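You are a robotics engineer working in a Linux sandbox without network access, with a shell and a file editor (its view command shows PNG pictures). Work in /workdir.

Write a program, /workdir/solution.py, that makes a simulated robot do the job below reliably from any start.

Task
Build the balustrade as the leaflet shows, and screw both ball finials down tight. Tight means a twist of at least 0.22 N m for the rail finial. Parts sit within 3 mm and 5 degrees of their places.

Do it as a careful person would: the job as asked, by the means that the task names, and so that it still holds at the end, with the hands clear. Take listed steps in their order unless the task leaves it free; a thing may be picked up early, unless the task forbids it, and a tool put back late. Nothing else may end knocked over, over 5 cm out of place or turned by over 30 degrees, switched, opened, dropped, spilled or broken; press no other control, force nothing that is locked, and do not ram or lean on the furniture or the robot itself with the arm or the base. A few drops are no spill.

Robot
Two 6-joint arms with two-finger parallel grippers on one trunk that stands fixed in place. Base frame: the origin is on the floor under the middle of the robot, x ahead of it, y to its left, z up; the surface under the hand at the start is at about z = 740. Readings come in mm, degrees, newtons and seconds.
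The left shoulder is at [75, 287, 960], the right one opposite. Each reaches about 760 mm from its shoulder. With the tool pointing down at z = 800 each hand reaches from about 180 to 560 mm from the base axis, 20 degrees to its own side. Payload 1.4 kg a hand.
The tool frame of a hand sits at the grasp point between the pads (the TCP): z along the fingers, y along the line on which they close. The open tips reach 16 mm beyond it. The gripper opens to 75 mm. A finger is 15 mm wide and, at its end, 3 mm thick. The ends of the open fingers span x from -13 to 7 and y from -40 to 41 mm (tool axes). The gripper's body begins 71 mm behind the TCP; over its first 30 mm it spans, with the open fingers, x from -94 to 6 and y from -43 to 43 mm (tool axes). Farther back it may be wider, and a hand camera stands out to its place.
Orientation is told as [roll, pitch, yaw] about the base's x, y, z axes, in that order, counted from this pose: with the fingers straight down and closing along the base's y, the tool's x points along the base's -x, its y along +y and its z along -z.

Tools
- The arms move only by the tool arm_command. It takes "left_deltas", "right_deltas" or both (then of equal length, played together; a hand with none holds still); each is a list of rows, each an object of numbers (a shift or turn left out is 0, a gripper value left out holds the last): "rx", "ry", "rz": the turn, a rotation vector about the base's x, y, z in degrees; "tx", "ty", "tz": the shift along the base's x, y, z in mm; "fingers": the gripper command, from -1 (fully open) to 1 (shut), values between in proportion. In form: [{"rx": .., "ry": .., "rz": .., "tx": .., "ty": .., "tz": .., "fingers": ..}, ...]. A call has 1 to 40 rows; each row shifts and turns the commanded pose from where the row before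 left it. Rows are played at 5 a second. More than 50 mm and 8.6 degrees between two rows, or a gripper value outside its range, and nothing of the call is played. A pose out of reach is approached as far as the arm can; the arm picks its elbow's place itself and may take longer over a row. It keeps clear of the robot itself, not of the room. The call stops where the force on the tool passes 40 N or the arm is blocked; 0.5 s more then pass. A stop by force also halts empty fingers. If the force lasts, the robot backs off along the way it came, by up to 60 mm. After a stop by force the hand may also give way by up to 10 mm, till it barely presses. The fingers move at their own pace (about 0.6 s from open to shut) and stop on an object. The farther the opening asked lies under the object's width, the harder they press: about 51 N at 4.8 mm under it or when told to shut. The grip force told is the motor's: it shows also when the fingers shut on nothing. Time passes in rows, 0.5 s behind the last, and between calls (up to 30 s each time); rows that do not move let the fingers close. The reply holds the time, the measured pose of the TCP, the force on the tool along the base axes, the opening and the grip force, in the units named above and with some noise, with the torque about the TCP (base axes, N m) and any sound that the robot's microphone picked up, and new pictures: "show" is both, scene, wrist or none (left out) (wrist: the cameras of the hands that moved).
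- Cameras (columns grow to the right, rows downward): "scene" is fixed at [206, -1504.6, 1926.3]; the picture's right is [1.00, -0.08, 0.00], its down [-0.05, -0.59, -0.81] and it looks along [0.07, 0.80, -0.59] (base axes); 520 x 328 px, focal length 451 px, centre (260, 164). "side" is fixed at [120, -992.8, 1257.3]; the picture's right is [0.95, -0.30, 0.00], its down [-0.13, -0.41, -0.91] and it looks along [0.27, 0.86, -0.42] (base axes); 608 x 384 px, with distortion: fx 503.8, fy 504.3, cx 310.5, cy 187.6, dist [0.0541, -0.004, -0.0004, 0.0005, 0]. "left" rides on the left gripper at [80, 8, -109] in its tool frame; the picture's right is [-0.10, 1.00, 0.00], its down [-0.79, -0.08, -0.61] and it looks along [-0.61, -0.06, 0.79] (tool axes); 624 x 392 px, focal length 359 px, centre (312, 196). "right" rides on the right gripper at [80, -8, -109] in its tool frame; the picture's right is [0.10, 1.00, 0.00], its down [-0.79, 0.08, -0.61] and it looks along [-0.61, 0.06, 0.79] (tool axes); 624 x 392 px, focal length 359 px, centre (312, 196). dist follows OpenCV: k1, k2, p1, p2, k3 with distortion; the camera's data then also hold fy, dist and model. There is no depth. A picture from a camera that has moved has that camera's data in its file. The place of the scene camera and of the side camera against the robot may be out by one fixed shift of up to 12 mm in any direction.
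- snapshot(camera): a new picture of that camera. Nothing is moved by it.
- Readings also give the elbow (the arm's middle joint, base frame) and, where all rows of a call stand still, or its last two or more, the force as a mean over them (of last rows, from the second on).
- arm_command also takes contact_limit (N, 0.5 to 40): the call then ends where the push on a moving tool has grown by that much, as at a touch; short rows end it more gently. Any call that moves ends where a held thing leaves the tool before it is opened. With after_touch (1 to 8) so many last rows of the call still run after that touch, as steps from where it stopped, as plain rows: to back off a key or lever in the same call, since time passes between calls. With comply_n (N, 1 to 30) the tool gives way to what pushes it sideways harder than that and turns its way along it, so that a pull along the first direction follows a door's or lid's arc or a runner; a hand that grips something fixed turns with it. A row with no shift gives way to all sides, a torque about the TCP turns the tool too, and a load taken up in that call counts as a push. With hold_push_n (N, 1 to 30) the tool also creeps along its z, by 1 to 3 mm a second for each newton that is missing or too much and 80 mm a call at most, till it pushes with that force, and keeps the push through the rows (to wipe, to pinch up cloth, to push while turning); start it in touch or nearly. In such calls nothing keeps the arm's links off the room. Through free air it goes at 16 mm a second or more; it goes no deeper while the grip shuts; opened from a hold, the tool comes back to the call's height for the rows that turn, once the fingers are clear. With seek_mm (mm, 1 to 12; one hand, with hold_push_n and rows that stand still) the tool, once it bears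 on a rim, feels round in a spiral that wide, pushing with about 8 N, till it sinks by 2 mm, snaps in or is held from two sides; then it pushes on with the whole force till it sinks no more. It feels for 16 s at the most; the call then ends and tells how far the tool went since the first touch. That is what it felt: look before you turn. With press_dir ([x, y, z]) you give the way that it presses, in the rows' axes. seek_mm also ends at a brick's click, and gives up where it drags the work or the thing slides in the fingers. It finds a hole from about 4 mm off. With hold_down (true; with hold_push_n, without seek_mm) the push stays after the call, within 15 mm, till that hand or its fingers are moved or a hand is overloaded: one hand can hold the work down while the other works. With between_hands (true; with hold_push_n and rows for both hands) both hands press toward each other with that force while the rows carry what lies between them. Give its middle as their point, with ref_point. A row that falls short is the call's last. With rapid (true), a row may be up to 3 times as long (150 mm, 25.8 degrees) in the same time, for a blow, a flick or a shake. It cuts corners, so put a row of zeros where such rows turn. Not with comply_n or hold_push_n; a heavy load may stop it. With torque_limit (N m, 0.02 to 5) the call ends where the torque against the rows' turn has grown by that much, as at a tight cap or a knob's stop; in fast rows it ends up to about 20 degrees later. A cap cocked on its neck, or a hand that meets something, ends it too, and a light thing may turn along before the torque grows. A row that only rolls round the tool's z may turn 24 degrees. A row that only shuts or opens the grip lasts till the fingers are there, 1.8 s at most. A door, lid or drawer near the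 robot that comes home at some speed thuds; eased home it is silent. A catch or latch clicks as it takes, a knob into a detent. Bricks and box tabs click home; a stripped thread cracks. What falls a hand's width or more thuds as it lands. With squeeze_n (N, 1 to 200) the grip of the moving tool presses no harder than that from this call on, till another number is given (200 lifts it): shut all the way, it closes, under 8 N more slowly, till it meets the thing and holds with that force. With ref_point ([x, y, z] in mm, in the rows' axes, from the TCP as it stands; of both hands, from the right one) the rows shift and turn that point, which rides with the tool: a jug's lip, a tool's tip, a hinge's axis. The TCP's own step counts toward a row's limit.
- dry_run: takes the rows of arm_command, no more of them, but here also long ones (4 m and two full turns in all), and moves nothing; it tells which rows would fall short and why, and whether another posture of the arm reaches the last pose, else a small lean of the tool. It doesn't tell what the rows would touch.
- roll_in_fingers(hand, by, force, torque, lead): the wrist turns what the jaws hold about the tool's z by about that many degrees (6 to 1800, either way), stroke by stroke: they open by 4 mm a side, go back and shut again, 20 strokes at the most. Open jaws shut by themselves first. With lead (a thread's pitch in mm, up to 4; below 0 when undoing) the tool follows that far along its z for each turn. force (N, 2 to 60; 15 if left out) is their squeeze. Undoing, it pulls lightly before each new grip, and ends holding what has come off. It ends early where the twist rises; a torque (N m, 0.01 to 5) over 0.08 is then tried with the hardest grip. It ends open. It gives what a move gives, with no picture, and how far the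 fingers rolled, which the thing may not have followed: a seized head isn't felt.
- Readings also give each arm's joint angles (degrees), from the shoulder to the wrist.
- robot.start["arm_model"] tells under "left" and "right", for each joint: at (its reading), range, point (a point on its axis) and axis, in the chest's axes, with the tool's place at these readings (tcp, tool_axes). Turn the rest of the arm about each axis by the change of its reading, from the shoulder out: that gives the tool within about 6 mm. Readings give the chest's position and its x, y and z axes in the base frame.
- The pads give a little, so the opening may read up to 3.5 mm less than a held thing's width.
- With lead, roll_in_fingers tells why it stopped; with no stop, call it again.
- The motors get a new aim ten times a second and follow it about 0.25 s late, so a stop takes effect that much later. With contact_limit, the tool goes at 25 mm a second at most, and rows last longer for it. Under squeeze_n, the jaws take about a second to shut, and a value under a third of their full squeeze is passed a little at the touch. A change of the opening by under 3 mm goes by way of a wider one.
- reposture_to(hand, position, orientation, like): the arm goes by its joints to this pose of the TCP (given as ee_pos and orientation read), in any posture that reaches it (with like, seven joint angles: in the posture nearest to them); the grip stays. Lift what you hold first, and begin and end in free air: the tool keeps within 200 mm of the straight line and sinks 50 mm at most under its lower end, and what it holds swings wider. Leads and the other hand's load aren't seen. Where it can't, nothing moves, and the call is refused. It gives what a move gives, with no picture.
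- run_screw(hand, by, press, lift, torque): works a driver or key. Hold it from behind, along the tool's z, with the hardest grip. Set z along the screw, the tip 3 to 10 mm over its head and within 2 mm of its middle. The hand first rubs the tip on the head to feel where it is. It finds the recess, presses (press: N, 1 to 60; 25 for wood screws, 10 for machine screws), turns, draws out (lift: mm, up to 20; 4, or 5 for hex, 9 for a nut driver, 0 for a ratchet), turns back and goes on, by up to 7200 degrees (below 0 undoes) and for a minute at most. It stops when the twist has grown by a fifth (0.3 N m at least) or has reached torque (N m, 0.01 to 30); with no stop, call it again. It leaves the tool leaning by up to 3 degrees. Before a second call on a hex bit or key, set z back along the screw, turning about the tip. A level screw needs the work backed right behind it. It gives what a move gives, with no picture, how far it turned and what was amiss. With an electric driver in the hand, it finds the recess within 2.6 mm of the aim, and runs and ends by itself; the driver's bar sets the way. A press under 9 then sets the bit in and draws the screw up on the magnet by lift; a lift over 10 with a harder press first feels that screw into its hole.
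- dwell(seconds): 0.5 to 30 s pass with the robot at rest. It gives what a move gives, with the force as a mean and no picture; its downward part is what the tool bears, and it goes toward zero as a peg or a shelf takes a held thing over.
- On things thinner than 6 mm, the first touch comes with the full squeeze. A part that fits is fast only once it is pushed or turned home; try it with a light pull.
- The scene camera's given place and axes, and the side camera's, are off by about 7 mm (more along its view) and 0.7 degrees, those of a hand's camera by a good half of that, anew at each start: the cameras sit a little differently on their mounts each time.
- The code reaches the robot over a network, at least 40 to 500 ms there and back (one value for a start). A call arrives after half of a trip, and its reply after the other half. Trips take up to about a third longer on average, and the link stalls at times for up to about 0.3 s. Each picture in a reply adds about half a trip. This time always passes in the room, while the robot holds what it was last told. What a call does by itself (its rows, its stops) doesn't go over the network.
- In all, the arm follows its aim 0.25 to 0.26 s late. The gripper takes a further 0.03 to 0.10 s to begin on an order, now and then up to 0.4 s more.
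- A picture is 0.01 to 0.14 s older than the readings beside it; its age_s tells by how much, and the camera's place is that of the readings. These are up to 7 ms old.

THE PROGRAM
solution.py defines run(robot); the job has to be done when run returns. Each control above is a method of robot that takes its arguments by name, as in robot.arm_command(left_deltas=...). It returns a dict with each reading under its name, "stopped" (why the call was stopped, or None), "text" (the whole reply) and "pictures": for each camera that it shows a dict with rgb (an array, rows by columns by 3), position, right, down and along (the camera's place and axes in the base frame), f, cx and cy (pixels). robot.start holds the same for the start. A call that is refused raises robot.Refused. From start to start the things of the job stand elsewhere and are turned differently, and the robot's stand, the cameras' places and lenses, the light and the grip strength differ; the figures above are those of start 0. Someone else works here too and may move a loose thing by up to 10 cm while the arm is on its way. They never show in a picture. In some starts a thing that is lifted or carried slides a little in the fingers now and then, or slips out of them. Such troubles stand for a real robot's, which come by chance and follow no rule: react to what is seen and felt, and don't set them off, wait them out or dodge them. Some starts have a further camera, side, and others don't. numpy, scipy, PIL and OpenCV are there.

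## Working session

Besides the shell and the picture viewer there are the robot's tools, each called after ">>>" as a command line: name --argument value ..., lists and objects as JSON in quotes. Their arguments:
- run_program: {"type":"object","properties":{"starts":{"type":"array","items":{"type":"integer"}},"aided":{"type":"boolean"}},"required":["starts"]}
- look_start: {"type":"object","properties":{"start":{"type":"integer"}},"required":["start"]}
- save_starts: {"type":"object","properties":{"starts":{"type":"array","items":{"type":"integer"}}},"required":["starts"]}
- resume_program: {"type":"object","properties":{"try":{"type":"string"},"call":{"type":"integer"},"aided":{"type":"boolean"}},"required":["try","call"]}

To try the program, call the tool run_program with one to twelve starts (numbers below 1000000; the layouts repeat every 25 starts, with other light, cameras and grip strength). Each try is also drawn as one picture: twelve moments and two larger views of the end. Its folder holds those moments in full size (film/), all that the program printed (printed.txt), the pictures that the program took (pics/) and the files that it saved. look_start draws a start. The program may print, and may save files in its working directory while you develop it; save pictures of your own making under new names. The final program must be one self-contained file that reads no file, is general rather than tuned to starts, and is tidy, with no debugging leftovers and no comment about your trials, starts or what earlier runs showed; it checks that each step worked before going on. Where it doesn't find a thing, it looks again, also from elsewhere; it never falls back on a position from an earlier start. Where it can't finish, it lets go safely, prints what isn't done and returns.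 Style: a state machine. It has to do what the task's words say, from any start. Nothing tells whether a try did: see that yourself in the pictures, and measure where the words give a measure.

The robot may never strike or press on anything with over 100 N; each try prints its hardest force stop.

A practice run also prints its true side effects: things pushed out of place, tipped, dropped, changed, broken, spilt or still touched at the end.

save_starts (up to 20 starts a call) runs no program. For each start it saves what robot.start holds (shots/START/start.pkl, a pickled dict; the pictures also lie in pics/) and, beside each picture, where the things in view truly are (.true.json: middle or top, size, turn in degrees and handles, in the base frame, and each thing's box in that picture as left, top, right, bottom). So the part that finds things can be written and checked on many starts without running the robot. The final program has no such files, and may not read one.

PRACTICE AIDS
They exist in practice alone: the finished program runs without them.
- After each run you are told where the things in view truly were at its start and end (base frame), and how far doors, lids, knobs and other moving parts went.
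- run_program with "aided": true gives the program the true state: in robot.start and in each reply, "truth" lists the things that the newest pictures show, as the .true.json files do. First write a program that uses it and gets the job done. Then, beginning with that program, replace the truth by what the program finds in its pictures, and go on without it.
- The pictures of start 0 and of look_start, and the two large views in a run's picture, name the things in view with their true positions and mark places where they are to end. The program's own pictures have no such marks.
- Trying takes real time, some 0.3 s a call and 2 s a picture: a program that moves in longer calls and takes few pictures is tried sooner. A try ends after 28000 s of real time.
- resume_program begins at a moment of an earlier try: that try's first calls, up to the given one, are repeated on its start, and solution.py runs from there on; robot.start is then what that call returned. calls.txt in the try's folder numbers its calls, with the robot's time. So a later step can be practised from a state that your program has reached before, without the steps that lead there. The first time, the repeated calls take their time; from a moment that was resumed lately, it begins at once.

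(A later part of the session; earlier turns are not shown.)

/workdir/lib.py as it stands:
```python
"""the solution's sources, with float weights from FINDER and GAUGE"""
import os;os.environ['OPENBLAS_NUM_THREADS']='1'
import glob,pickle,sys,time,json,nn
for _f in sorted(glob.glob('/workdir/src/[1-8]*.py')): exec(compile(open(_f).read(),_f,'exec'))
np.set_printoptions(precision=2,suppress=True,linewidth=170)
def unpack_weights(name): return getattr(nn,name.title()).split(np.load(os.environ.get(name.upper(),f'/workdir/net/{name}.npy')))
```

```bash
cd /workdir; cat src/50_eye.py src/60_chart.py
```

```text
# ---------------------------------------------------------------- finding things in a picture

SURFACES = ("other", "table", "board", "rest", "holder", "leaflet", "frame")
# What can be sighted, with the half size (mm) to which its crop is scaled. A tip is a rod's end, an eye a rail's hole.
SPANS = {"cover": 26, "sleeve": 25, "cup": 24, "bead": 21, "urn": 31, "collar": 19, "finial": 24,
         "tip": 15, "stud": 14, "shoulder": 20, "hole": 14, "eye": 21}
SHEET, SHEET_FOCAL = (368, 544), 359.4     # the finder sees each picture in stereographic projection


@dataclass(eq=False)
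class Sighting:
    """A round part's middle, or a feature of a rod, the base or the rail, in the camera's axes."""
    kind: str
    ray: np.ndarray
    distance: float
    blur: float         # likely error, as a share of the thing's span
    axis: np.ndarray
    sense: float        # how surely the axis points to the part's top
    quality: float


def fold(x, n=2):
    count, rows, columns, _ = x.shape
    return x.reshape(count, rows // n, n, columns // n, n, -1).swapaxes(2, 3).reshape(count, rows // n, columns // n, -1)


def unfold(x):
    count, rows, columns, _ = x.shape
    return x.reshape(count, rows, columns, 2, 2, -1).swapaxes(2, 3).reshape(count, 2 * rows, 2 * columns, -1)


def encode(pictures, n):
    """Log brightness and coarser hue, in cells of n x n pixels."""
    light = np.log(pictures + np.float32(12)) - np.float32(4.5)
    grey = fold(light @ np.full((3, 1), 1 / 3, np.float32), n)
    hue = fold(light) @ np.tile(np.float32([[2.5, -3], [0, 6], [-2.5, -3]]) / 4, (4, 1)) - np.float32([0.8, 0])
    return np.concatenate([3 * grey - 2.3 * grey.mean(3, keepdims=True), fold(hue, n // 2)], 3)


def softmax(x):
    odds = np.exp(x - x.max(-1, keepdims=True))
    return odds / odds.sum(-1, keepdims=True)


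def sheet_grid(step):
    rows, columns = (np.arange((step - 1) / 2, size, step) - (size - 1) / 2 for size in SHEET)
    return np.stack(np.meshgrid(columns, rows), -1)


def sheet_rays(spots):
    spots = spots / (2 * SHEET_FOCAL)
    return unit(np.concatenate([2 * spots, 1 - np.sum(spots ** 2, -1, keepdims=True)], -1))


class Net:
    def __init__(self, name):
        self.layers = unpack_weights(name)

    def layer(self, name, x, stretch=1):
        weights, bias = self.layers[name]
        if len(weights) == 1:
            return x @ weights[0] + bias
        _, rows, columns, _ = x.shape
        x = np.pad(x, ((0, 0), (stretch, stretch), (stretch, stretch), (0, 0)))
        return sum((x[:, tap // 3 * stretch:, tap % 3 * stretch:][:, :rows, :columns] @ weights[tap]
                    for tap in range(9)), bias)

    def rectified(self, name, x, stretch=1):
        return self.layer(name, np.maximum(x, 0), stretch)

    def block(self, name, x, stretch=1):
        return x + self.rectified(name + "2", self.rectified(name + "1", x, stretch), stretch)


class Finder(Net):
    """For each cell of 4 x 4 pixels: what it shows, and the middle and size of the thing that it belongs to."""

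    def __call__(self, picture):
        fine = self.block("a", self.layer("stem", encode(picture[None], 4)))
        middle = self.block("b", self.layer("down1", fold(fine)))
        coarse = self.block("d", self.block("c", self.layer("down2", fold(middle))), 2)
        middle = self.block("e", middle + unfold(self.layer("up2", coarse)))
        answer = self.layer("out", self.block("f", fine + unfold(self.layer("up1", middle))))[0]
        return softmax(answer[..., :13]), 16 * answer[..., 13:15], 24 * np.exp(answer[..., 15])


class Gauge(Net):
    """For each crop of 48 x 48 pixels: kind, shift of the middle, blur, size and axis of the thing in it."""

    def __call__(self, crops):
        x = self.rectified("a", self.layer("stem", encode(crops, 2)))
        x = self.block("c", self.layer("down2", fold(self.block("b", self.rectified("down1", fold(x))))))
        x = self.block("d", self.layer("gather", fold(self.rectified("down3", fold(x)), 3)))
        x = self.layer("out", x)[:, 0, 0]
        return (softmax(x[:, :13]), 0.2 * x[:, 13:15], 0.05 * np.exp(np.clip(x[:, 15], -2, 3)), 0.2 * x[:, 16],
                0.5 * x[:, 17:23][:, [[0, 3, 4], [3, 1, 5], [4, 5, 2]]], 0.5 * x[:, 23:26])


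class Eye:
    """The finder proposes things; the gauge homes in on each, in crops that stand upright."""

    def __init__(self):
        self.finder, self.gauge = Finder("finder"), Gauge("gauge")
        rays = sheet_rays(sheet_grid(1))
        self.tangents = (rays[..., :2] / rays[..., 2:]).astype(np.float32)

    def candidates(self, view):
        """Rays and angular sizes of likely things. The view keeps the map of surfaces."""
        source = self.tangents * np.float32(view.focal) + view.lens()[:2, 2].astype(np.float32)
        odds, shifts, sizes = self.finder(cv2.remap(view.rgb, source, None, cv2.INTER_LINEAR))
        rays = unit(np.dstack([*np.meshgrid(*(np.arange(n // 4) for n in view.rgb.shape[1::-1])),
                               np.ones(np.array(view.rgb.shape[:2]) // 4)]) @ np.linalg.inv(view.lens(4)).T)
        cells = (2 * SHEET_FOCAL * rays[..., :2] / (1 + rays[..., 2:]) + np.array(SHEET[::-1]) / 2) / 4 - 0.5
        view.surfaces = cv2.remap(odds, cells.astype(np.float32), None, cv2.INTER_LINEAR,
                                  borderMode=cv2.BORDER_REPLICATE)[..., :len(SURFACES)]
        shares = odds[..., len(SURFACES):].sum(2)
        voters = shares > 0.3
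        spots, sizes, shares = (sheet_grid(4) + shifts)[voters], sizes[voters], shares[voters]
        groups, found = cKDTree(spots).query_ball_point(spots, 2 + 0.35 * sizes), []
        free = np.ones(len(spots), bool)
        for first in np.argsort([-shares[group].sum() for group in groups]):
            group = groups[first]
            if free[first] and shares[group].sum() > 1 + sizes[first] ** 2 / 400:
                spot, size = np.average(spots[group], 0, shares[group]), np.median(sizes[group])
                free &= norm(spots - spot) > 0.7 * size
                ray = sheet_rays(spot)
                found.append((ray, size * (1 + ray[2]) / (2 * SHEET_FOCAL)))
        return found[:40]

    def measure(self, view, rays, sizes, up, mirror):
        """One pass of the gauge; all that it tells is turned into the camera's axes."""
        right = unit(np.cross(1e-4 * EX - up, rays))
        frames = np.stack([mirror * right, np.cross(rays, right), rays], 2)
        crops = []
        for frame, pitch in zip(frames, sizes / 34):
            warp = view.lens() @ frame @ [[pitch, 0, -47.5 * pitch], [0, pitch, -47.5 * pitch], [0, 0, 1]]
            crop = cv2.warpPerspective(view.rgb, warp, (96, 96), flags=cv2.WARP_INVERSE_MAP | cv2.INTER_LINEAR)
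            crops.append(cv2.GaussianBlur(cv2.resize(crop, (48, 48), interpolation=cv2.INTER_AREA), (3, 3), 0.4))
        odds, shifts, blurs, growth, spreads, tops = self.gauge(np.array(crops))
        rays = unit(apply(frames, np.c_[shifts * sizes[:, None], np.ones(len(rays))]))
        return rays, sizes * np.exp(np.clip(growth, -0.5, 0.5)), odds, blurs, frames @ spreads @ inverse(frames), apply(frames, tops)

    def read(self, view, up, expected=()):
        """The sightings in a view; `expected` adds candidates where things are thought to be."""
        candidates = self.candidates(view) + list(expected)
        if not candidates:
            return []
        rays, sizes = map(np.array, zip(*candidates))
        for mirror in (1, -1):
            rays, sizes, odds, *_ = self.measure(view, rays, sizes, up, mirror)
            keep = []
            for i in np.argsort(odds[:, 0]):
                if odds[i, 0] < 0.9 and all(norm(rays[keep] - rays[i]) > 0.15 * sizes[i]):
                    keep.append(i)
            if not keep:
                return []
            rays, sizes = rays[keep], sizes[keep]
        passes = [self.measure(view, rays, sizes, up, mirror) for mirror in (1, -1)]
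        found = []
        for before, ray, size, odds, blur, spread, top in zip(rays, *(np.mean(pair, 0) for pair in zip(*passes))):
            kind = list(SPANS)[odds[1:].argmax()]
            blur = np.hypot(blur, norm(ray - before) / size / 2)
            axis = np.linalg.eigh(spread)[1][:, 2]
            quality = odds[1:].max() * min(1.0, 0.07 / blur) * min(1.0, size * view.focal / 12)
            found.append(Sighting(kind, unit(ray), SPANS[kind] / size, blur,
                                  axis * np.copysign(1, axis @ top), abs(axis @ top), quality))
        found.sort(key=lambda sighting: -sighting.quality)
        return [s for i, s in enumerate(found) if s.quality > 0.3 and view.shows(s.ray, -5) and not any(
            norm(s.ray - better.ray) * s.distance < (0.6 if better.kind == s.kind else 0.2) * SPANS[s.kind]
            for better in found[:i])]


# ---------------------------------------------------------------- where things are

def standing_levels(kind):
    """Heights at which a sighted thing is found when it stands upright."""
    if kind in ROUND_KINDS:
        return [floor + SHAPES[kind].height / 2 for floor in (TABLE_Z, BOARD_Z)]
    return [TABLE_Z + offset[2] for feature, offset in BASE_FEATURES if feature == kind][:1]


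@dataclass(eq=False)
class Mark:
    """A point that is followed from picture to picture. In a hand, its place and axis count in tool axes."""
    kind: str
    carrier: Arm = None
    credit: float = 0.0
    seen: int = -1          # number of the last picture that showed it
    levelled: bool = False
    spread: np.ndarray = field(default_factory=lambda: np.zeros((3, 3)))
    top: np.ndarray = field(default_factory=lambda: np.zeros(3))

    def vote(self, axis, sense, weight):
        self.spread = 0.9 * self.spread + weight * np.outer(axis, axis)
        self.top = 0.9 * self.top + weight * sense * axis

    def axis(self):
        axis = np.linalg.eigh(self.spread)[1][:, 2]
        return axis * np.copysign(1, axis @ self.top)


class Chart:
    """A Kalman filter over both arms' build errors and all marks. The base is one mark: x, y and yaw."""

    def __init__(self, arms):
        self.arms, self.marks, self.pictures = arms, [], 0
        self.postures = {arm: np.zeros(6) for arm in arms}
        self.state = np.tile(Build.USUAL, 2)
        self.doubt = np.diag(np.tile(Build.SPREAD, 2) ** 2)

    def slot(self, owner):
        if isinstance(owner, Arm):
            return len(Build.USUAL) * self.arms.index(owner) + np.arange(len(Build.USUAL))
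        return 2 * len(Build.USUAL) + 3 * self.marks.index(owner) + np.arange(3)

    def value(self, mark):
        return self.state[self.slot(mark)]

    def place(self, mark):
        if mark.carrier is None:
            return self.value(mark)
        place, axes = mark.carrier.pose()
        return place + axes @ self.value(mark)

    def sigma(self, mark):
        return np.sqrt(np.diag(self.doubt)[self.slot(mark)])

    def of(self, *kinds):
        """Marks outside the hands, the most trusted first."""
        return sorted((m for m in self.marks if m.kind in kinds and m.carrier is None), key=lambda m: (-m.credit, -m.seen))

    def add(self, mark, value, sigma):
        self.marks.append(mark)
        self.state, self.doubt = np.r_[self.state, value], np.pad(self.doubt, (0, 3))
        self.loosen(mark, sigma)
        return mark

    def loosen(self, mark, sigma, axes=np.eye(3)):
        slot = self.slot(mark)
        self.doubt[np.ix_(slot, slot)] += (axes * np.square(sigma)) @ axes.T

    def loosen_together(self, marks, sigma):
        """They may all have slid over the table by the same shift."""
        slots = np.ravel([self.slot(mark)[:2] for mark in marks])
        self.doubt[np.ix_(slots, slots)] += np.tile(sigma ** 2 * np.eye(2), (len(marks), len(marks)))

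    def drop(self, *marks):
        for mark in marks:
            if mark in self.marks:
                keep = np.setdiff1d(np.arange(len(self.state)), self.slot(mark))
                self.state, self.doubt = self.state[keep], self.doubt[np.ix_(keep, keep)]
                self.marks.remove(mark)

    def features(self):
        """All that a picture may show: (mark, kind, offset on the base)."""
        return [(mark, kind, offset) for mark in self.marks
                for kind, offset in (BASE_FEATURES if mark.kind == "base" else [(mark.kind, None)])]

    def expected(self, view):
        """Rays and angular sizes of the features that should be in the picture."""
        place, axes = view.camera()
        seen = [((Base(self.value(mark)).point(offset[0], offset[2]) if mark.kind == "base" else self.place(mark)) - place) @ axes
                for mark, _, offset in self.features()]
        return [(unit(v), SPANS[kind] / norm(v)) for v, (_, kind, _) in zip(seen, self.features())
                if view.shows(v, 0) and 50 < norm(v) < 450]

    def linearise(self, view, state, pairs):
        """Misses (across the ray, and in log distance), their slopes and their noise for (sighting, feature) pairs."""
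        builds = {arm: Build(arm.build.side, state[self.slot(arm)]) for arm in view.slopes}
        eye, eye_axes = builds[view.arm].camera(view.joints, view.way)
        hands = {arm: build.tool(arm.joints, arm.leaning()) for arm, build in builds.items() if arm.held}
        misses, slopes, noises = [], [], []
        for sighting, (mark, _, offset) in pairs:
            slot, moves = self.slot(mark), np.zeros((3, len(state)))
            point, moves[:, slot] = state[slot], np.eye(3)
            if mark.kind == "base":
                lever = about(2, point[2]) @ offset
                point, moves[:, slot[2]] = np.r_[point[:2], TABLE_Z] + lever, riding(lever)[:, 5]
            elif mark.carrier:
                hand, moves[:, slot] = hands[mark.carrier]
                point = hand + moves[:, slot] @ point
                moves[:, self.slot(mark.carrier)] = riding(point - hand) @ view.slopes[mark.carrier][0]
            moves[:, self.slot(view.arm)] -= riding(point - eye) @ view.slopes[view.arm][1]
            seen = (point - eye) @ eye_axes
            across, distance = turn_onto(sighting.ray)[:, :2].T, norm(seen)
            misses.append(np.r_[-across @ seen / distance, np.log(sighting.distance / distance)])
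            slopes.append(np.vstack([across - np.outer(across @ seen, seen) / distance ** 2, seen / distance]) @ eye_axes.T @ moves / distance)
            bearing = np.hypot(sighting.blur * SPANS[sighting.kind], 0.25) / sighting.distance
            noises.append([bearing, bearing, 0.015 + 0.8 * sighting.blur])
        return np.ravel(misses), np.vstack(slopes), np.ravel(noises) ** 2

    def pair_up(self, view, sightings):
        """The likeliest set of pairs: each match narrows down where the other things should appear."""
        pairs = [(s, feature) for s in sightings for feature in self.features() if feature[1] == s.kind]
        if not pairs:
            return []
        misses, slopes, noises = self.linearise(view, self.state, pairs)
        every = np.arange(len(pairs))

        def gains(misses, spread):
            blocks, each = spread.reshape(len(pairs), 3, -1, 3)[every, :, every], misses.reshape(-1, 3)
            surprise = np.sum(each * np.linalg.solve(blocks, each[..., None])[..., 0], 1)
            return np.where(np.abs(each).max(1) < 0.5, -0.5 * (surprise + np.linalg.slogdet(blocks + 1e-12 * np.eye(3))[1]) - 1, -1)

        def follow_from(first, misses, spread):
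            chosen, total, free = [], 0.0, np.ones(len(pairs), bool)
            while (gain := gains(misses, spread)[first]) > 0 and free[first]:
                chosen, total = chosen + [pairs[first]], total + gain
                free &= [s is not pairs[first][0] and (f[0] is not pairs[first][1][0] or f[2] is not pairs[first][1][2]) for s, f in pairs]
                rows = 3 * first + np.arange(3)
                pull = np.linalg.solve(spread[np.ix_(rows, rows)], spread[rows]).T
                misses, spread = misses - pull @ misses[rows], spread - pull @ spread[rows] + np.diag(np.isin(np.arange(len(misses)), rows))
                first = np.argmax(np.where(free, gains(misses, spread), -9))
            return total, chosen

        spread = slopes @ self.doubt @ slopes.T + 2 * np.diag(noises)
        return max((follow_from(first, misses, spread) for first in np.argsort(-gains(misses, spread))[:6]),
                   key=lambda outcome: outcome[0])[1]

    def absorb(self, view, sightings):
        """Takes in a picture: corrects builds and marks, starts new marks and discredits those that are gone."""
        self.pictures += 1
        postures = {arm: arm.joints for arm in self.arms if arm.held} | {view.arm: view.joints}
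        self.age(postures)
        view.slopes = {arm: arm.build.slopes(joints) for arm, joints in postures.items()}
        pairs = self.pair_up(view, sightings)
        place, axes = view.camera()
        for sighting in sightings:
            point = place + axes @ sighting.ray * sighting.distance
            if (sighting.quality > 0.5 and all(sighting is not paired for paired, _ in pairs) and sighting.distance < 800
                    and abs(point[2] - 860) < 135 + 0.12 * sighting.distance and norm(point[:2]) < 950):
                mark = self.add(Mark(sighting.kind), point, 100)
                pairs.append((sighting, (mark, mark.kind, None)))
        if pairs:
            self.correct(view, pairs)
        axes = view.camera()[1]
        for sighting, (mark, _, _) in pairs:
            mark.credit, mark.seen = min(mark.credit + sighting.quality, 3.0), self.pictures
            axis = axes @ sighting.axis @ (mark.carrier.pose()[1] if mark.carrier else np.eye(3))
            mark.vote(axis, sighting.sense, sighting.quality * (0.03 / sighting.blur) ** 2)
            self.level(mark)
        self.rebuild()
        self.discredit(view, sightings)
        self.find_base()

    def age(self, postures):
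        """All drifts a little from picture to picture, and an arm's passing offsets fade as it moves."""
        for arm, joints in postures.items():
            slot, kept = self.slot(arm)[24:], 0.93 * np.exp(-np.abs(joints - self.postures[arm]).max() / 20)
            self.postures[arm] = joints
            self.state[slot] *= kept
            self.doubt[slot] *= kept
            self.doubt[:, slot] *= kept
            self.doubt[slot, slot] += (1 - kept ** 2) * Build.SPREAD[24:] ** 2
        drifts = [[0.08, 0.08, 0.02 if mark.levelled or mark.kind == "base" else 0.08] for mark in self.marks]
        self.doubt += np.diag(np.r_[np.tile(0.008 * Build.SPREAD, 2), np.ravel(drifts)] ** 2)
        self.rebuild()

    def rebuild(self):
        for arm in self.arms:
            arm.build = Build(arm.build.side, self.state[self.slot(arm)])

    def correct(self, view, pairs):
        state = self.state
        for round_ in range(3):
            misses, slopes, noises = self.linearise(view, state, pairs)
            if round_:
                noises = noises * np.repeat(np.maximum(1, np.sum((misses ** 2 / noises).reshape(-1, 3), 1) / 5), 3)
            gain = np.linalg.solve(slopes @ self.doubt @ slopes.T + np.diag(noises), slopes @ self.doubt).T
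            state = self.state + gain @ (misses + slopes @ (state - self.state))
        doubt = self.doubt - gain @ slopes @ self.doubt
        self.state, self.doubt = state, (doubt + doubt.T) / 2
        self.rebuild()

    def level(self, mark):
        """Pins an upright thing's height, once only one of its usual heights fits."""
        if mark.levelled or mark.carrier or (mark.kind in ROUND_KINDS and abs(mark.axis()[2]) < 0.985):
            return
        slot = self.slot(mark)[2]
        height, sigma = self.state[slot], self.sigma(mark)[2]
        fitting = [z for z in standing_levels(mark.kind) if abs(z - height) < 2.5 * sigma + 1]
        if len(fitting) == 1 and (sigma < 2 or mark.kind not in ROUND_KINDS):
            gain = self.doubt[slot] / (sigma ** 2 + 0.1)
            self.state, self.doubt = self.state + gain * (fitting[0] - height), self.doubt - np.outer(gain, self.doubt[slot])
            mark.levelled = True

    def discredit(self, view, sightings):
        """A mark loses credit where the picture shows bare furniture, or another thing, in its place."""
        place, axes = view.camera()
        for mark in self.of(*SPANS):
            point = self.value(mark)
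            seen = (point - place) @ axes
            if mark.seen == self.pictures or not view.shows(seen, 15) or norm(seen) > 600:
                continue
            inside = point - 10 * mark.axis() * (mark.kind in ("tip", "stud", "shoulder"))
            bare = view.surfaces_at(inside + 4 * np.vstack([axes.T, -axes.T]))[:, 1:5 + (mark.kind != "stud")].sum(1).min() > 0.7
            taken = any(norm(np.cross(seen, s.ray)) < 0.7 * SPANS[mark.kind] and s.quality > 0.7
                        and abs(s.distance - norm(seen)) < 0.15 * norm(seen) for s in sightings)
            if self.sigma(mark).max() < 12 + 0.02 * norm(seen) and (bare or taken):
                mark.credit -= min(1.6, 350 / norm(seen)) * (1 if bare else 0.6)
                if mark.credit <= 0:
                    self.drop(mark)

    def find_base(self):
        """Joins stray holes, shoulders and studs into a base, which replaces an earlier one."""
        strays, old = self.of("hole", "shoulder", "stud"), self.of("base")
        if len(strays) < 3:
            return
        points = np.array([self.value(mark)[:2] for mark in strays])
        guesses = np.array([(i, offset[0]) for i, mark in enumerate(strays) for kind, offset in BASE_FEATURES if kind == mark.kind])
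        index, along = guesses[:, 0].astype(int), guesses[:, 1]
        a, b = np.nonzero((along[:, None] > along) & (index[:, None] != index))
        ways = unit(points[index[a]] - points[index[b]])
        centres = (points[index[a]] + points[index[b]] - ways * (along[a] + along[b])[:, None]) / 2
        fits = norm(centres[:, None] + ways[:, None] * along[:, None] - points[index]) < 9
        scores = fits @ [min(strays[i].credit, 1.5) for i in index] * fits[np.arange(len(a)), a]
        if len(a) and scores.max() > 2.6 and all(self.pictures > mark.seen for mark in old):
            best = scores.argmax()
            yaw = self.value(old[0])[2] if old else 0
            yaw += (heading(ways[best]) - yaw + 90) % 180 - 90
            if not old or max(strays[i].seen for i in index[fits[best]]) == self.pictures:
                sigma = 3 + 2 * min(self.sigma(strays[i]).max() for i in index[fits[best]])
                self.drop(*old, *strays)
                self.add(Mark("base", credit=3.0, seen=self.pictures), np.r_[centres[best], yaw], [sigma, sigma, 4])

    def start_over(self):
        """Keeps the estimates as first guesses only, so that pictures taken before calibration can be taken in anew."""
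        self.drop(*[mark for mark in self.marks if mark.credit < 1.2])
        self.doubt = np.diag(np.r_[np.tile(Build.SPREAD, 2), np.full(3 * len(self.marks), 8.0)] ** 2)
        for mark in self.marks:
            mark.levelled, mark.credit = False, 0.1
```

```bash
cd /workdir; cat src/62_floor.py dev.py e4.py; cat solution.py | tail -80; ls net lab | head -80
```

```text
# ---------------------------------------------------------------- the furniture

@dataclass(frozen=True)
class Piece:
    """A surface as seen from above: its level, and what each of SURFACES, seen through that level, says of it."""
    level: float
    votes: tuple
    half: tuple = ()
    count: int = 0


PIECES = {"table": Piece(TABLE_Z, (-0.1, 1, -1, -1, -1, -1, -1)),
          "board": Piece(BOARD_Z, (-0.02, -2, 1, -0.5, 0, -0.2, 0), (148.5, 114), 2),
          "rest": Piece(BOARD_Z, (-0.02, -2, -1, 1, 0, -0.2, 0), (25, 120), 1),
          "holder": Piece(779.0, (-0.02, -2, -2, -1, 1, -0.2, 0), (18, 85), 1),
          "leaflet": Piece(760.0, (-0.02, -2, -2, -1, 0, 1, 0), (20, 210), 1)}     # the strip behind its lower edge


class Floor:
    """The bench from above: for each surface, how well the pictures agree that it lies in each cell."""

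    CELL, SHEET = 4.0, 540
    GRID = np.dstack(np.meshgrid(np.arange(-160, 1000, CELL), np.arange(-900, 900, CELL))).astype(np.float32)

    def __init__(self):
        self.tallies = {surface: np.zeros((2,) + self.GRID.shape[:2], np.float32) for surface in PIECES}
        self.glimpsed = np.full(self.GRID.shape[:2], -1)    # number of the last picture that showed the cell well

    def absorb(self, view, number):
        place, axes = view.camera()
        x, y = np.moveaxis(self.GRID - place[:2].astype(np.float32), -1, 0)
        nearness = 200 ** 2 / (x * x + y * y + float(place[2] - BOARD_Z) ** 2 + 150 ** 2)
        nearness *= x * float(axes[0, 2]) + y * float(axes[1, 2]) + float((BOARD_Z - place[2]) * axes[2, 2]) > 40

        def from_above(picture, level):
            warp = view.lens(4) @ axes.T @ np.c_[self.CELL * EX, self.CELL * EY, np.r_[self.GRID[0, 0], level] - place]
            return cv2.warpPerspective(picture, warp, x.shape[::-1], flags=cv2.WARP_INVERSE_MAP | cv2.INTER_LINEAR)

        for surface, piece in PIECES.items():
            votes = nearness * from_above(view.surfaces @ np.float32(piece.votes), piece.level)
            self.tallies[surface] = self.tallies[surface] / (1 + 0.4 * np.abs(votes)) + [votes, np.abs(votes)]
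        self.glimpsed[(from_above(1 - view.surfaces[..., 0], BOARD_Z) > 0.5) & (nearness > 0.15)] = number

    def evidence(self, surface):
        return self.tallies[surface][0] / (self.tallies[surface][1] + 0.03)

    def cells(self, points):
        return tuple(np.clip(np.round((points[..., 1::-1] - self.GRID[0, 0, ::-1]) / self.CELL), 0,
                             np.array(self.GRID.shape[:2]) - 1).astype(int).T)

    def fit(self, surface):
        """The poses (x, y, yaw) at which such pieces best fill their places, with bare bench before and beside them."""
        piece, evidence, poses = PIECES[surface], self.evidence(surface), []
        size = np.round(2 * np.array(piece.half) / self.CELL).astype(int)
        middle = np.array(evidence.shape[::-1]) / 2

        def best_at(yaw):
            axes = about(2, yaw)[:2, :2]
            warp = np.c_[axes, middle - axes @ np.full(2, self.SHEET / 2)]
            sheet = cv2.warpAffine(evidence, warp, (self.SHEET,) * 2, flags=cv2.WARP_INVERSE_MAP | cv2.INTER_LINEAR)
            inner = cv2.boxFilter(sheet, -1, size, anchor=(0, 0), normalize=False)
            outer = cv2.boxFilter(sheet, -1, size + [4, 8], anchor=(4, 4), normalize=False)
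            _, score, _, corner = cv2.minMaxLoc(2 * inner - outer)
            return score, *(self.GRID[0, 0] + self.CELL * (warp @ np.r_[corner + (size - 1) / 2, 1])), yaw

        for _ in range(piece.count):
            best = max(map(best_at, np.arange(-60, 120, 4.0)))
            for step in (2, 1, 0.5):
                best = max(best, best_at(best[3] - step), best_at(best[3] + step))
            inside = (np.abs((self.GRID - best[1:3]) @ about(2, best[3])[:2, :2]) < piece.half).all(-1)
            if np.maximum(evidence[inside], 0).mean() > 0.08:
                poses.append(np.array(best[1:]))
                evidence[inside] = -1
        return poses

    def bare_spots(self):
        """Points of the table and the boards with bare surface all around."""
        spots = []
        for surface in ("table", "board"):
            bare = cv2.erode((self.evidence(surface) > 0.5).astype(np.uint8), np.ones((15, 15)))[::5, ::5] > 0
            spots.append(np.c_[self.GRID[::5, ::5][bare], np.full(bare.sum(), PIECES[surface].level)])
        return np.vstack(spots)


def furniture(surface, pose):
    """The solids of a piece at a pose, with some allowance for the pose's error."""
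    axes, foot = about(2, pose[2]), np.r_[pose[:2], TABLE_Z]
    boxes = {"board": [([0, 0, 7.5], (151, 116.5, 7.5), 0)],
             "rest": [([0, 0, 7.5], (27, 124, 7.5), 0)] + [([0, y, 11], (27, 10, 11), 0) for y in (-90, 90)],
             "holder": [([0, 0, 27], (20, 88, 12), 0)],
             "leaflet": [([42, 0, 132], (156, 218, 8), 61.5), ([130, 0, 65], (85, 218, 65), 0)]}[surface]
    return [Solid(foot + axes @ centre, half, 0, axes @ about(1, -slope)) for centre, half, slope in boxes]


import pickle,os,time
np.set_printoptions(precision=1,suppress=True,linewidth=150)
class Rec:
    def __init__(s,robot): s.r=robot;s.start=robot.start;s.Refused=robot.Refused;s.log=[('start',{},{k:v for k,v in robot.start.items() if k!='pictures'})];s.last=robot.start;s.arms=[]
    def __getattr__(s,n):
        def f(**k):
            r=getattr(s.r,n)(**k)
            q=dict(r);q['pictures']={h:{a:b for a,b in p.items() if a!='rgb'} for h,p in (r.get('pictures') or {}).items()}
            kk={a:(len(b) if 'deltas' in a else b) for a,b in k.items()};kk['cmd']={a.name:a.command.copy() for a in s.arms}
            s.log.append((n,kk,q))
            if 'clock' in r: s.last=r
            return r
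        return f
    def save(s): pickle.dump(s.log,open('log.pkl','wb'))
def truth_solids(T):
    S=[Solid(np.array([400,0,700.]),(900,1200,62))]
    for t in T:
        c=np.array(t['centre']);s=np.array(t['size']);A=about(2,t['yaw'])
        if 'base' in t['name']:
            S+=[Solid(c*FLAT+760*UP,(158,65,20),0,A)]+[cylinder(c+A@[x,0,0],12,209) for x in(-126,126)]
        elif 'top rail' in t['name']: S.append(Solid(c,s/2,0,A))
        elif 'plain' in t['name']: S+=[cylinder(c,8,164),cylinder(c*FLAT+775*UP,45,40)]
        else: S.append(cylinder(c,30,s.max()))
    # leaflet: beyond the right-hand board
    rods=np.mean([t['centre'] for t in T if 'plain' in t['name']],0);A=about(2,45 if rods[1]>500 else 0)
    S.append(Solid(rods*FLAT+A@[185,-706,850],(175,235,35),0,A@about(1,-61)))
    S.append(Solid(rods*FLAT+A@[470,-300,1000],(100,1500,500),0,A))
    return S
def survey_joints(side):
    return np.array([[-10, 10, 5, -20, -30, 85], [25, 0, 20, -25, -40, 105], [0, 0, 5, -15, 5, 10], [-65, 0, 20, -15, 40, -95], [-30, -5, 25, -35, 45, -100], [-10, 25, -25, -15, 0, -105], [20, 20, -15, -10, 20, -105], [20, 30, -20, -10, 40, -80], [40, -10, 15, -10, 5, 0]])*[side,1,1,1,side,side]
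def truth_solids(T):
    S=[Solid(np.array([400,0,700.]),(900,1200,62))]
    for t in T:
        c=np.array(t['centre']);s=np.array(t['size']);A=about(2,t['yaw'])
        if 'base' in t['name']:
            S+=[Solid(c*FLAT+760*UP,(158,65,20),0,A)]+[cylinder(c+A@[x,0,0],12,209) for x in(-126,126)]
        elif 'top rail' in t['name']: S.append(Solid(c,s/2,0,A))
        elif 'plain' in t['name']: S+=[cylinder(c,8,164),cylinder(c*FLAT+775*UP,45,40)]
        else: S.append(cylinder(c,30,s.max()))
    # leaflet: beyond the right-hand board
    rods=np.mean([t['centre'] for t in T if 'plain' in t['name']],0);A=about(2,45 if rods[1]>500 else 0)
    S.append(Solid(rods*FLAT+A@[185,-706,850],(175,235,35),0,A@about(1,-61)))
    S.append(Solid(rods*FLAT+A@[470,-300,1000],(100,1500,500),0,A))
    return S
KNOWN=[]
def known(robot):
    for t in robot.last['truth']:
        if not any(u['name']==t['name'] and norm(np.array(u['centre'])-t['centre'])<15 for u in KNOWN): KNOWN.append(t)
    return KNOWN
def run(robot):
    robot=Rec(robot)
    try: main(robot)
    finally: robot.save()
def main(robot):
    KNOWN.clear();known(robot)
    k=int(os.getcwd().split('start')[-1]);rng=np.random.default_rng(k)
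    L,R=robot.arms=[Arm(robot,h) for h in SIDES];L.other,R.other=R,L
    park=lambda A:np.array([70*A.build.side,-10,-10,-20,0,0.])
    for A in(L,R): A.anchor()
    for A in(L,R):
        A.travel(park(A),truth_solids(known(robot)),fingers=SHUT)
    for A in(L,R):
        S=truth_solids(known(robot))
        for q in survey_joints(A.build.side):
            try: A.travel(q*1.,S,35,rest=1);A.picture()
            except Trouble as e: print(e)
        n=0
        for it in range(200):
            T=known(robot);S=truth_solids(T)
            w=np.array([3.5 if 'base' in t['name'] else 1 for t in T])*[(4 if t['tilt']>5 else 1)*(2 if t['name'] in('top rail','rail finial') else 1) for t in T]
            t=T[rng.choice(len(T),p=w/w.sum())];p=np.array(t['centre'])
            if 'base' in t['name']: p=p*FLAT+about(2,t['yaw'])@[[126,0,940],[-126,0,940],[0,0,780],[63,0,780],[-63,0,780]][rng.integers(5)]
            if 'plain' in t['name']: p=p+70*UP
            if 'top rail' in t['name']: p=p+about(2,t['yaw'])@[rng.choice([-126,0,126]),0,0]
            if norm((p-A.build.root)[:2])>760: continue
            spot=[rng.uniform(-.55,.55),rng.uniform(-.4,-.15)]
            J,eye=A.viewpoints(p,[rng.uniform(130,260) if rng.random()<.7 else rng.uniform(260,400)],[spot],S,38)
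            if not len(J): continue
            cost=np.abs(J-A.goal).max(1)/50+rng.gumbel(size=len(J))*-1+eye[:,2]/100*(rng.random()<.5)
            try: A.travel(J[cost.argmin()],S,38,speed=1.05,rest=1,fingers=rng.choice([-1,-1,-1,1,1,rng.uniform(-1,1)]))
            except Trouble as e: print(e);continue
            A.picture();n+=1
            if n==36: break
        A.travel(park(A),S,35)
        sight = apply(axes @ self.build.camera_axes, unit(np.c_[spots, np.ones(len(spots))])[spot])
        eye = target - sight * distance[:, None]
        joints = self.build.solve(eye - axes @ self.build.camera_place, axes)
        keep = np.flatnonzero(joint_room(joints) > 5)
        keep = keep[self.room(joints[keep], solids) > margin]
        return joints[keep], eye[keep]


import pickle,os,time
np.set_printoptions(precision=1,suppress=True,linewidth=150)
class Rec:
    def __init__(s,robot): s.r=robot;s.start=robot.start;s.Refused=robot.Refused;s.log=[('start',{},{k:v for k,v in robot.start.items() if k!='pictures'})];s.last=robot.start;s.arms=[]
    def __getattr__(s,n):
        def f(**k):
            r=getattr(s.r,n)(**k)
            q=dict(r);q['pictures']={h:{a:b for a,b in p.items() if a!='rgb'} for h,p in (r.get('pictures') or {}).items()}
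            kk={a:(len(b) if 'deltas' in a else b) for a,b in k.items()};kk['cmd']={a.name:a.command.copy() for a in s.arms}
            s.log.append((n,kk,q))
            if 'clock' in r: s.last=r
            return r
        return f
    def save(s): pickle.dump(s.log,open('log.pkl','wb'))
def truth_solids(T):
    S=[Solid(np.array([400,0,700.]),(900,1200,62))]
    for t in T:
        c=np.array(t['centre']);s=np.array(t['size']);A=about(2,t['yaw'])
        if 'base' in t['name']:
            S+=[Solid(c*FLAT+760*UP,(158,65,20),0,A)]+[cylinder(c+A@[x,0,0],12,209) for x in(-126,126)]
        elif 'top rail' in t['name']: S.append(Solid(c,s/2,0,A))
        elif 'plain' in t['name']: S+=[cylinder(c,8,164),cylinder(c*FLAT+775*UP,45,40)]
        else: S.append(cylinder(c,30,s.max()))
    # leaflet: beyond the right-hand board
    rods=np.mean([t['centre'] for t in T if 'plain' in t['name']],0);A=about(2,45 if rods[1]>500 else 0)
    S.append(Solid(rods*FLAT+A@[185,-706,850],(175,235,35),0,A@about(1,-61)))
    S.append(Solid(rods*FLAT+A@[470,-300,1000],(100,1500,500),0,A))
    return S
def run(robot):
    robot=Rec(robot)
    try: main(robot)
    finally: robot.save()
def main(robot):
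    k=int(os.getcwd().split('start')[-1]);import glob
    E=pickle.load(open(glob.glob(f'/workdir/lab/*_start{k}.an')[0],'rb'))['E']
    L,R=robot.arms=[Arm(robot,h) for h in SIDES];L.other,R.other=R,L
    for A,e in zip((L,R),E): A.build=Build(A.build.side,e);A.anchor()
    T0=robot.last['truth'];S=truth_solids(T0)
    def say(tag,name,A=L):
        r=robot.last;print(tag,'t%.0f'%r['clock'],A.pose()[0],'lag',A.command-A.joints,'F',r[A.name+'_ft_force'],r[A.name+'_moment'],'gap',A.gap,[(t['centre'],t['yaw'],t['tilt']) for t in r['truth'] if name in t['name']][:2],[l for l in r['text'].split('\n') if not l.startswith(('left_','right_','chest','clock'))])
    b=T0[0];B=about(2,b['yaw']);bc=np.array(b['centre'])*FLAT
    if k==21:
        R.travel(np.array([-70,-10,-10,-20,0,0.]),S)
        p=bc+B@[125,0,0]+850*UP;az=heading(p-L.build.root);X=tool_axes(az,55);back=-unit(X[:,2]*FLAT)
        L.travel(L.build.solve(p+60*back,X),S,15);L.slide(p,step=8,rest=1);L.grip(SHUT,squeeze_n=15);say('grip','base')
        for d in([-30,0],[-60,0],[-90,0],[-90,40],[-90,80],[-90,120]): q=p+[*d,0];L.slide(q,tool_axes(heading(q-L.build.root),55),step=6,rest=1);say('drag','base')
        L.grip(OPEN);L.slide(L.pose()[0]+60*back);say('end','base')
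    elif k==0:
        R.travel(np.array([-70,-10,-10,-20,0,0.]),S)
        c=max((np.array(t['centre']) for t in T0 if 'cover' in t['name']),key=lambda c:c[0]);print(c)
        for az in np.arange(-60,60,10.):
            X=tool_axes(az,43);p=c*FLAT+763.5*UP-X@[3,0,11];print(az,joint_room(L.build.solve(p,X)))
        X=tool_axes(heading(c-L.build.root),43);p=c*FLAT+763.8*UP-X@[3,0,11]
        L.travel(L.build.solve(p-70*X[:,2],X),S,10);L.slide(p-25*X[:,2]);print(L.settle(p,X,-20*X[:,2]));L.picture();L.grip(SHUT);say('grip','cover');L.slide(p+50*UP,rest=1);say('lift','cover');L.picture()
        s=bc+B@[125,0,0];X=tool_axes(heading(s-L.build.root),43);p=s-X@[3,0,11]
        L.travel(L.build.solve(p+985*UP,X),S,10);print(L.settle(p+965*UP,X,15*UP));say('over','cover');L.picture()
        for z in(935,915,895,870,850): L.slide(p+z*UP,step=5,rest=1);say('down','cover')
        L.picture();L.open_to(62);say('open','cover');L.picture();L.slide(L.pose()[0]-50*X[:,2]);say('end','cover');L.picture()
    else:
        L.travel(np.array([70,-10,-10,-20,0,0.]),S)
        f=np.array([t['centre'] for t in T0 if t['name']=='rail finial'][0]);p=f+5.3*UP;X=tool_axes(-50,10)
        R.travel(R.build.solve(p+70*UP,X),S,15);R.settle(p+25*UP,X,20*UP);R.slide(p,step=6,rest=1);R.grip(SHUT);say('grip','rail fin',R)
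        R.slide(p+60*UP);s=bc+B@[125,0,0]+(949+28.3)*UP;a0=heading(s-R.build.root);X=tool_axes(a0+60,10);print(s,a0)
        R.travel(R.build.solve(s+30*UP,X),S[:4]);R.picture();print(R.settle(s+5*UP,X,15*UP));say('over','rail fin',R);R.picture()
        for dz in(-1,-4): R.follow(R.build.solve(s+dz*UP,X)[None],rest=1);say('down','rail fin',R)
        z=-4
        for it in range(12):
            try:
                for a in(20,-20,-60): R.follow(R.build.solve(s+z*UP,tool_axes(a0+a+np.linspace(40,0,8)[1:],10)),rest=1);say('turn %d %d'%(it,a),'rail fin',R)
            except Trouble as e: print(e);say('stop','rail fin',R)
            R.open_to(50);z=max(z-.5,-13);R.follow(R.build.solve(s+(z+2)*UP,tool_axes(a0+np.linspace(-60,60,20)[1:],10)),rest=1);say('back','rail fin',R);R.grip(SHUT)
        R.grip(OPEN);R.slide(R.pose()[0]+45*UP);R.picture()
lab:
009_start0.an
009_start0.ba
009_start0.bin
009_start0.fix
009_start0.ix
009_start0.pb
009_start0.px.npy
010_start1.an
010_start1.ba
010_start1.bin
010_start1.fix
010_start1.ix
010_start1.pb
010_start1.px.npy
010_start10.an
010_start10.ba
010_start10.bin
010_start10.fix
010_start10.ix
010_start10.pb
010_start10.px.npy
010_start11.an
010_start11.ba
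010_start11.bin
010_start11.fix
010_start11.ix
010_start11.pb
010_start11.px.npy
010_start12.an
010_start12.ba
010_start12.bin
010_start12.fix
010_start12.ix
010_start12.pb
010_start12.px.npy
010_start2.an
010_start2.ba
010_start2.bin
010_start2.fix
010_start2.ix
010_start2.pb
010_start2.px.npy
010_start3.an
010_start3.ba
010_start3.bin
010_start3.fix
010_start3.ix
010_start3.pb
010_start3.px.npy
010_start4.an
010_start4.ba
010_start4.bin
010_start4.fix
010_start4.ix
010_start4.pb
010_start4.px.npy
010_start5.an
010_start5.ba
010_start5.bin
010_start5.fix
010_start5.ix
010_start5.pb
010_start5.px.npy
010_start6.an
010_start6.ba
010_start6.bin
010_start6.fix
010_start6.ix
010_start6.pb
010_start6.px.npy
010_start7.an
010_start7.ba
010_start7.bin
010_start7.fix
010_start7.ix
010_start7.pb
010_start7.px.npy
010_start8.an
010_start8.ba
```

View /workdir/start0/pics/000_side.png

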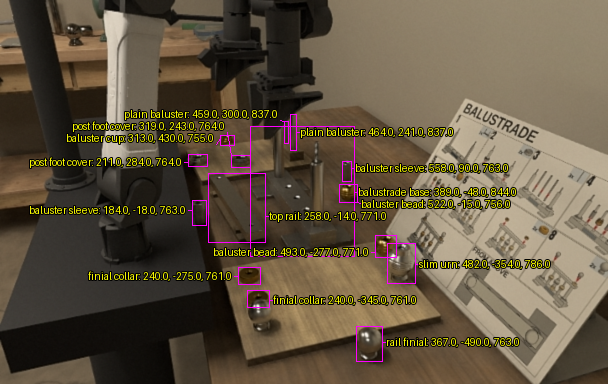

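```bash
cd /workdir; ls lab/*.an; time python3 rp.py lab/*_start19.an lab/*_start21.an lab/*_start14.an lab/*_start23.an
```

```text
lab/009_start0.an
lab/010_start1.an
lab/010_start10.an
lab/010_start11.an
lab/010_start12.an
lab/010_start2.an
lab/010_start3.an
lab/010_start4.an
lab/010_start5.an
lab/010_start6.an
lab/010_start7.an
lab/010_start8.an
lab/010_start9.an
lab/011_start13.an
lab/011_start14.an
lab/011_start15.an
lab/011_start16.an
lab/011_start17.an
lab/011_start18.an
lab/011_start19.an
lab/011_start20.an
lab/011_start21.an
lab/011_start22.an
lab/011_start23.an
lab/011_start24.an
19  mean [ 3.34 -3.78 -4.41] sd [0.82 3.32 3.07] missing [('base', [552.0, 439.0, -105.0]), ('cover', [321.0, 648.0, 749.0]), ('tip', [237.0, 626.0, 919.0]), ('tip', [279.0, 583.0, 919.0]), ('tip', [322.0, 541.0, 919.0]), ('sleeve', [286.0, 394.0, 763.0]), ('cup', [167.0, 573.0, 770.0]), ('sleeve', [193.0, 696.0, 763.0]), ('eye', [269.0, 309.0, 780.0]), ('eye', [444.0, 130.0, 780.0]), ('cover', [12.0, 490.0, 759.0])] extra [('base', [558, 417, 75], 3.0), ('collar', [481, 189, 746], 2.0), ('collar', [476, 75, 759], 2.0), ('finial', [540, 155, 773], 2.0), ('eye', [415, 157, 782], 2.0), ('bead', [403, 92, 766], 2.0), ('finial', [612, 203, 766], 1.4), ('bead', [628, 125, 759], 1.4), ('sleeve', [189, 651, 759], 1.2), ('tip', [299, 524, 923], 1.0), ('tip', [300, 537, 936], 1.0), ('sleeve', [279, 350, 757], 1.0), ('cup', [161, 535, 764], 1.0), ('cover', [316, 603, 741], 1.0), ('tip', [239, 591, 913], 1.0), ('finial', [614, 155, 765], 1.0), ('eye', [237, 291, 811], 1.0), ('tip', [281, 548, 912], 1.0), ('finial', [500, 121, 830], 1.0)]
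  board [-5 -7  0]  board [-63 -28  -6]  MISSING rest  MISSING holder  leaflet [-20 -30  -2]  t 2.6 0.7
21  mean [ 0.74 -2.06 -0.24] sd [6.8  5.85 2.01] missing [('base', [702.0, 96.0, 168.0]), ('bead', [280.0, -99.0, 772.0]), ('finial', [361.0, -62.0, 757.0])] extra [('bead', [261, -104, 757], 3.0), ('base', [678, 109, -8], 3.0), ('bead', [567, -247, 766], 2.1), ('finial', [341, -58, 736], 2.1), ('eye', [345, -10, 779], 1.9), ('finial', [355, -64, 735], 1.7), ('bead', [273, -108, 760], 1.7), ('bead', [587, -246, 747], 1.6), ('collar', [428, -369, 751], 1.3), ('urn', [310, -310, 784], 1.0), ('urn', [302, -298, 777], 1.0), ('cover', [468, 328, 751], 1.0), ('collar', [403, -353, 739], 1.0)]
  board [-1  1 -1]  board [-12  -2   4]  rest [ -7 -21  -3]  holder [-2 -6 -2]  leaflet [-17  18   1]  t 2.3 0.6
14  mean [0.29 0.39 0.43] sd [1.67 0.87 2.25] missing [] extra []
  board [-3 -2 -1]  board [-3  1 -1]  rest [-4 -7 -1]  holder [-1  0  0]  leaflet [ -8 -12   0]  t 2.2 0.5
23  mean [0.72 0.11 0.04] sd [0.31 0.29 0.29] missing [] extra []
  board [0 2 0]  board [-2  0  2]  MISSING rest  holder [-2  1  2]  leaflet [-9  3  0]  t 2.0 0.5/workdir/src/62_floor.py:71: RuntimeWarning: Mean of empty slice.
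  if np.maximum(evidence[inside], 0).mean() > 0.08:
numpy/_core/_methods.py:144: RuntimeWarning: invalid value encountered in divide
  ret = ret.dtype.type(ret / rcount)

real	0m11.982s
user	0m11.814s
sys	0m0.139s
```

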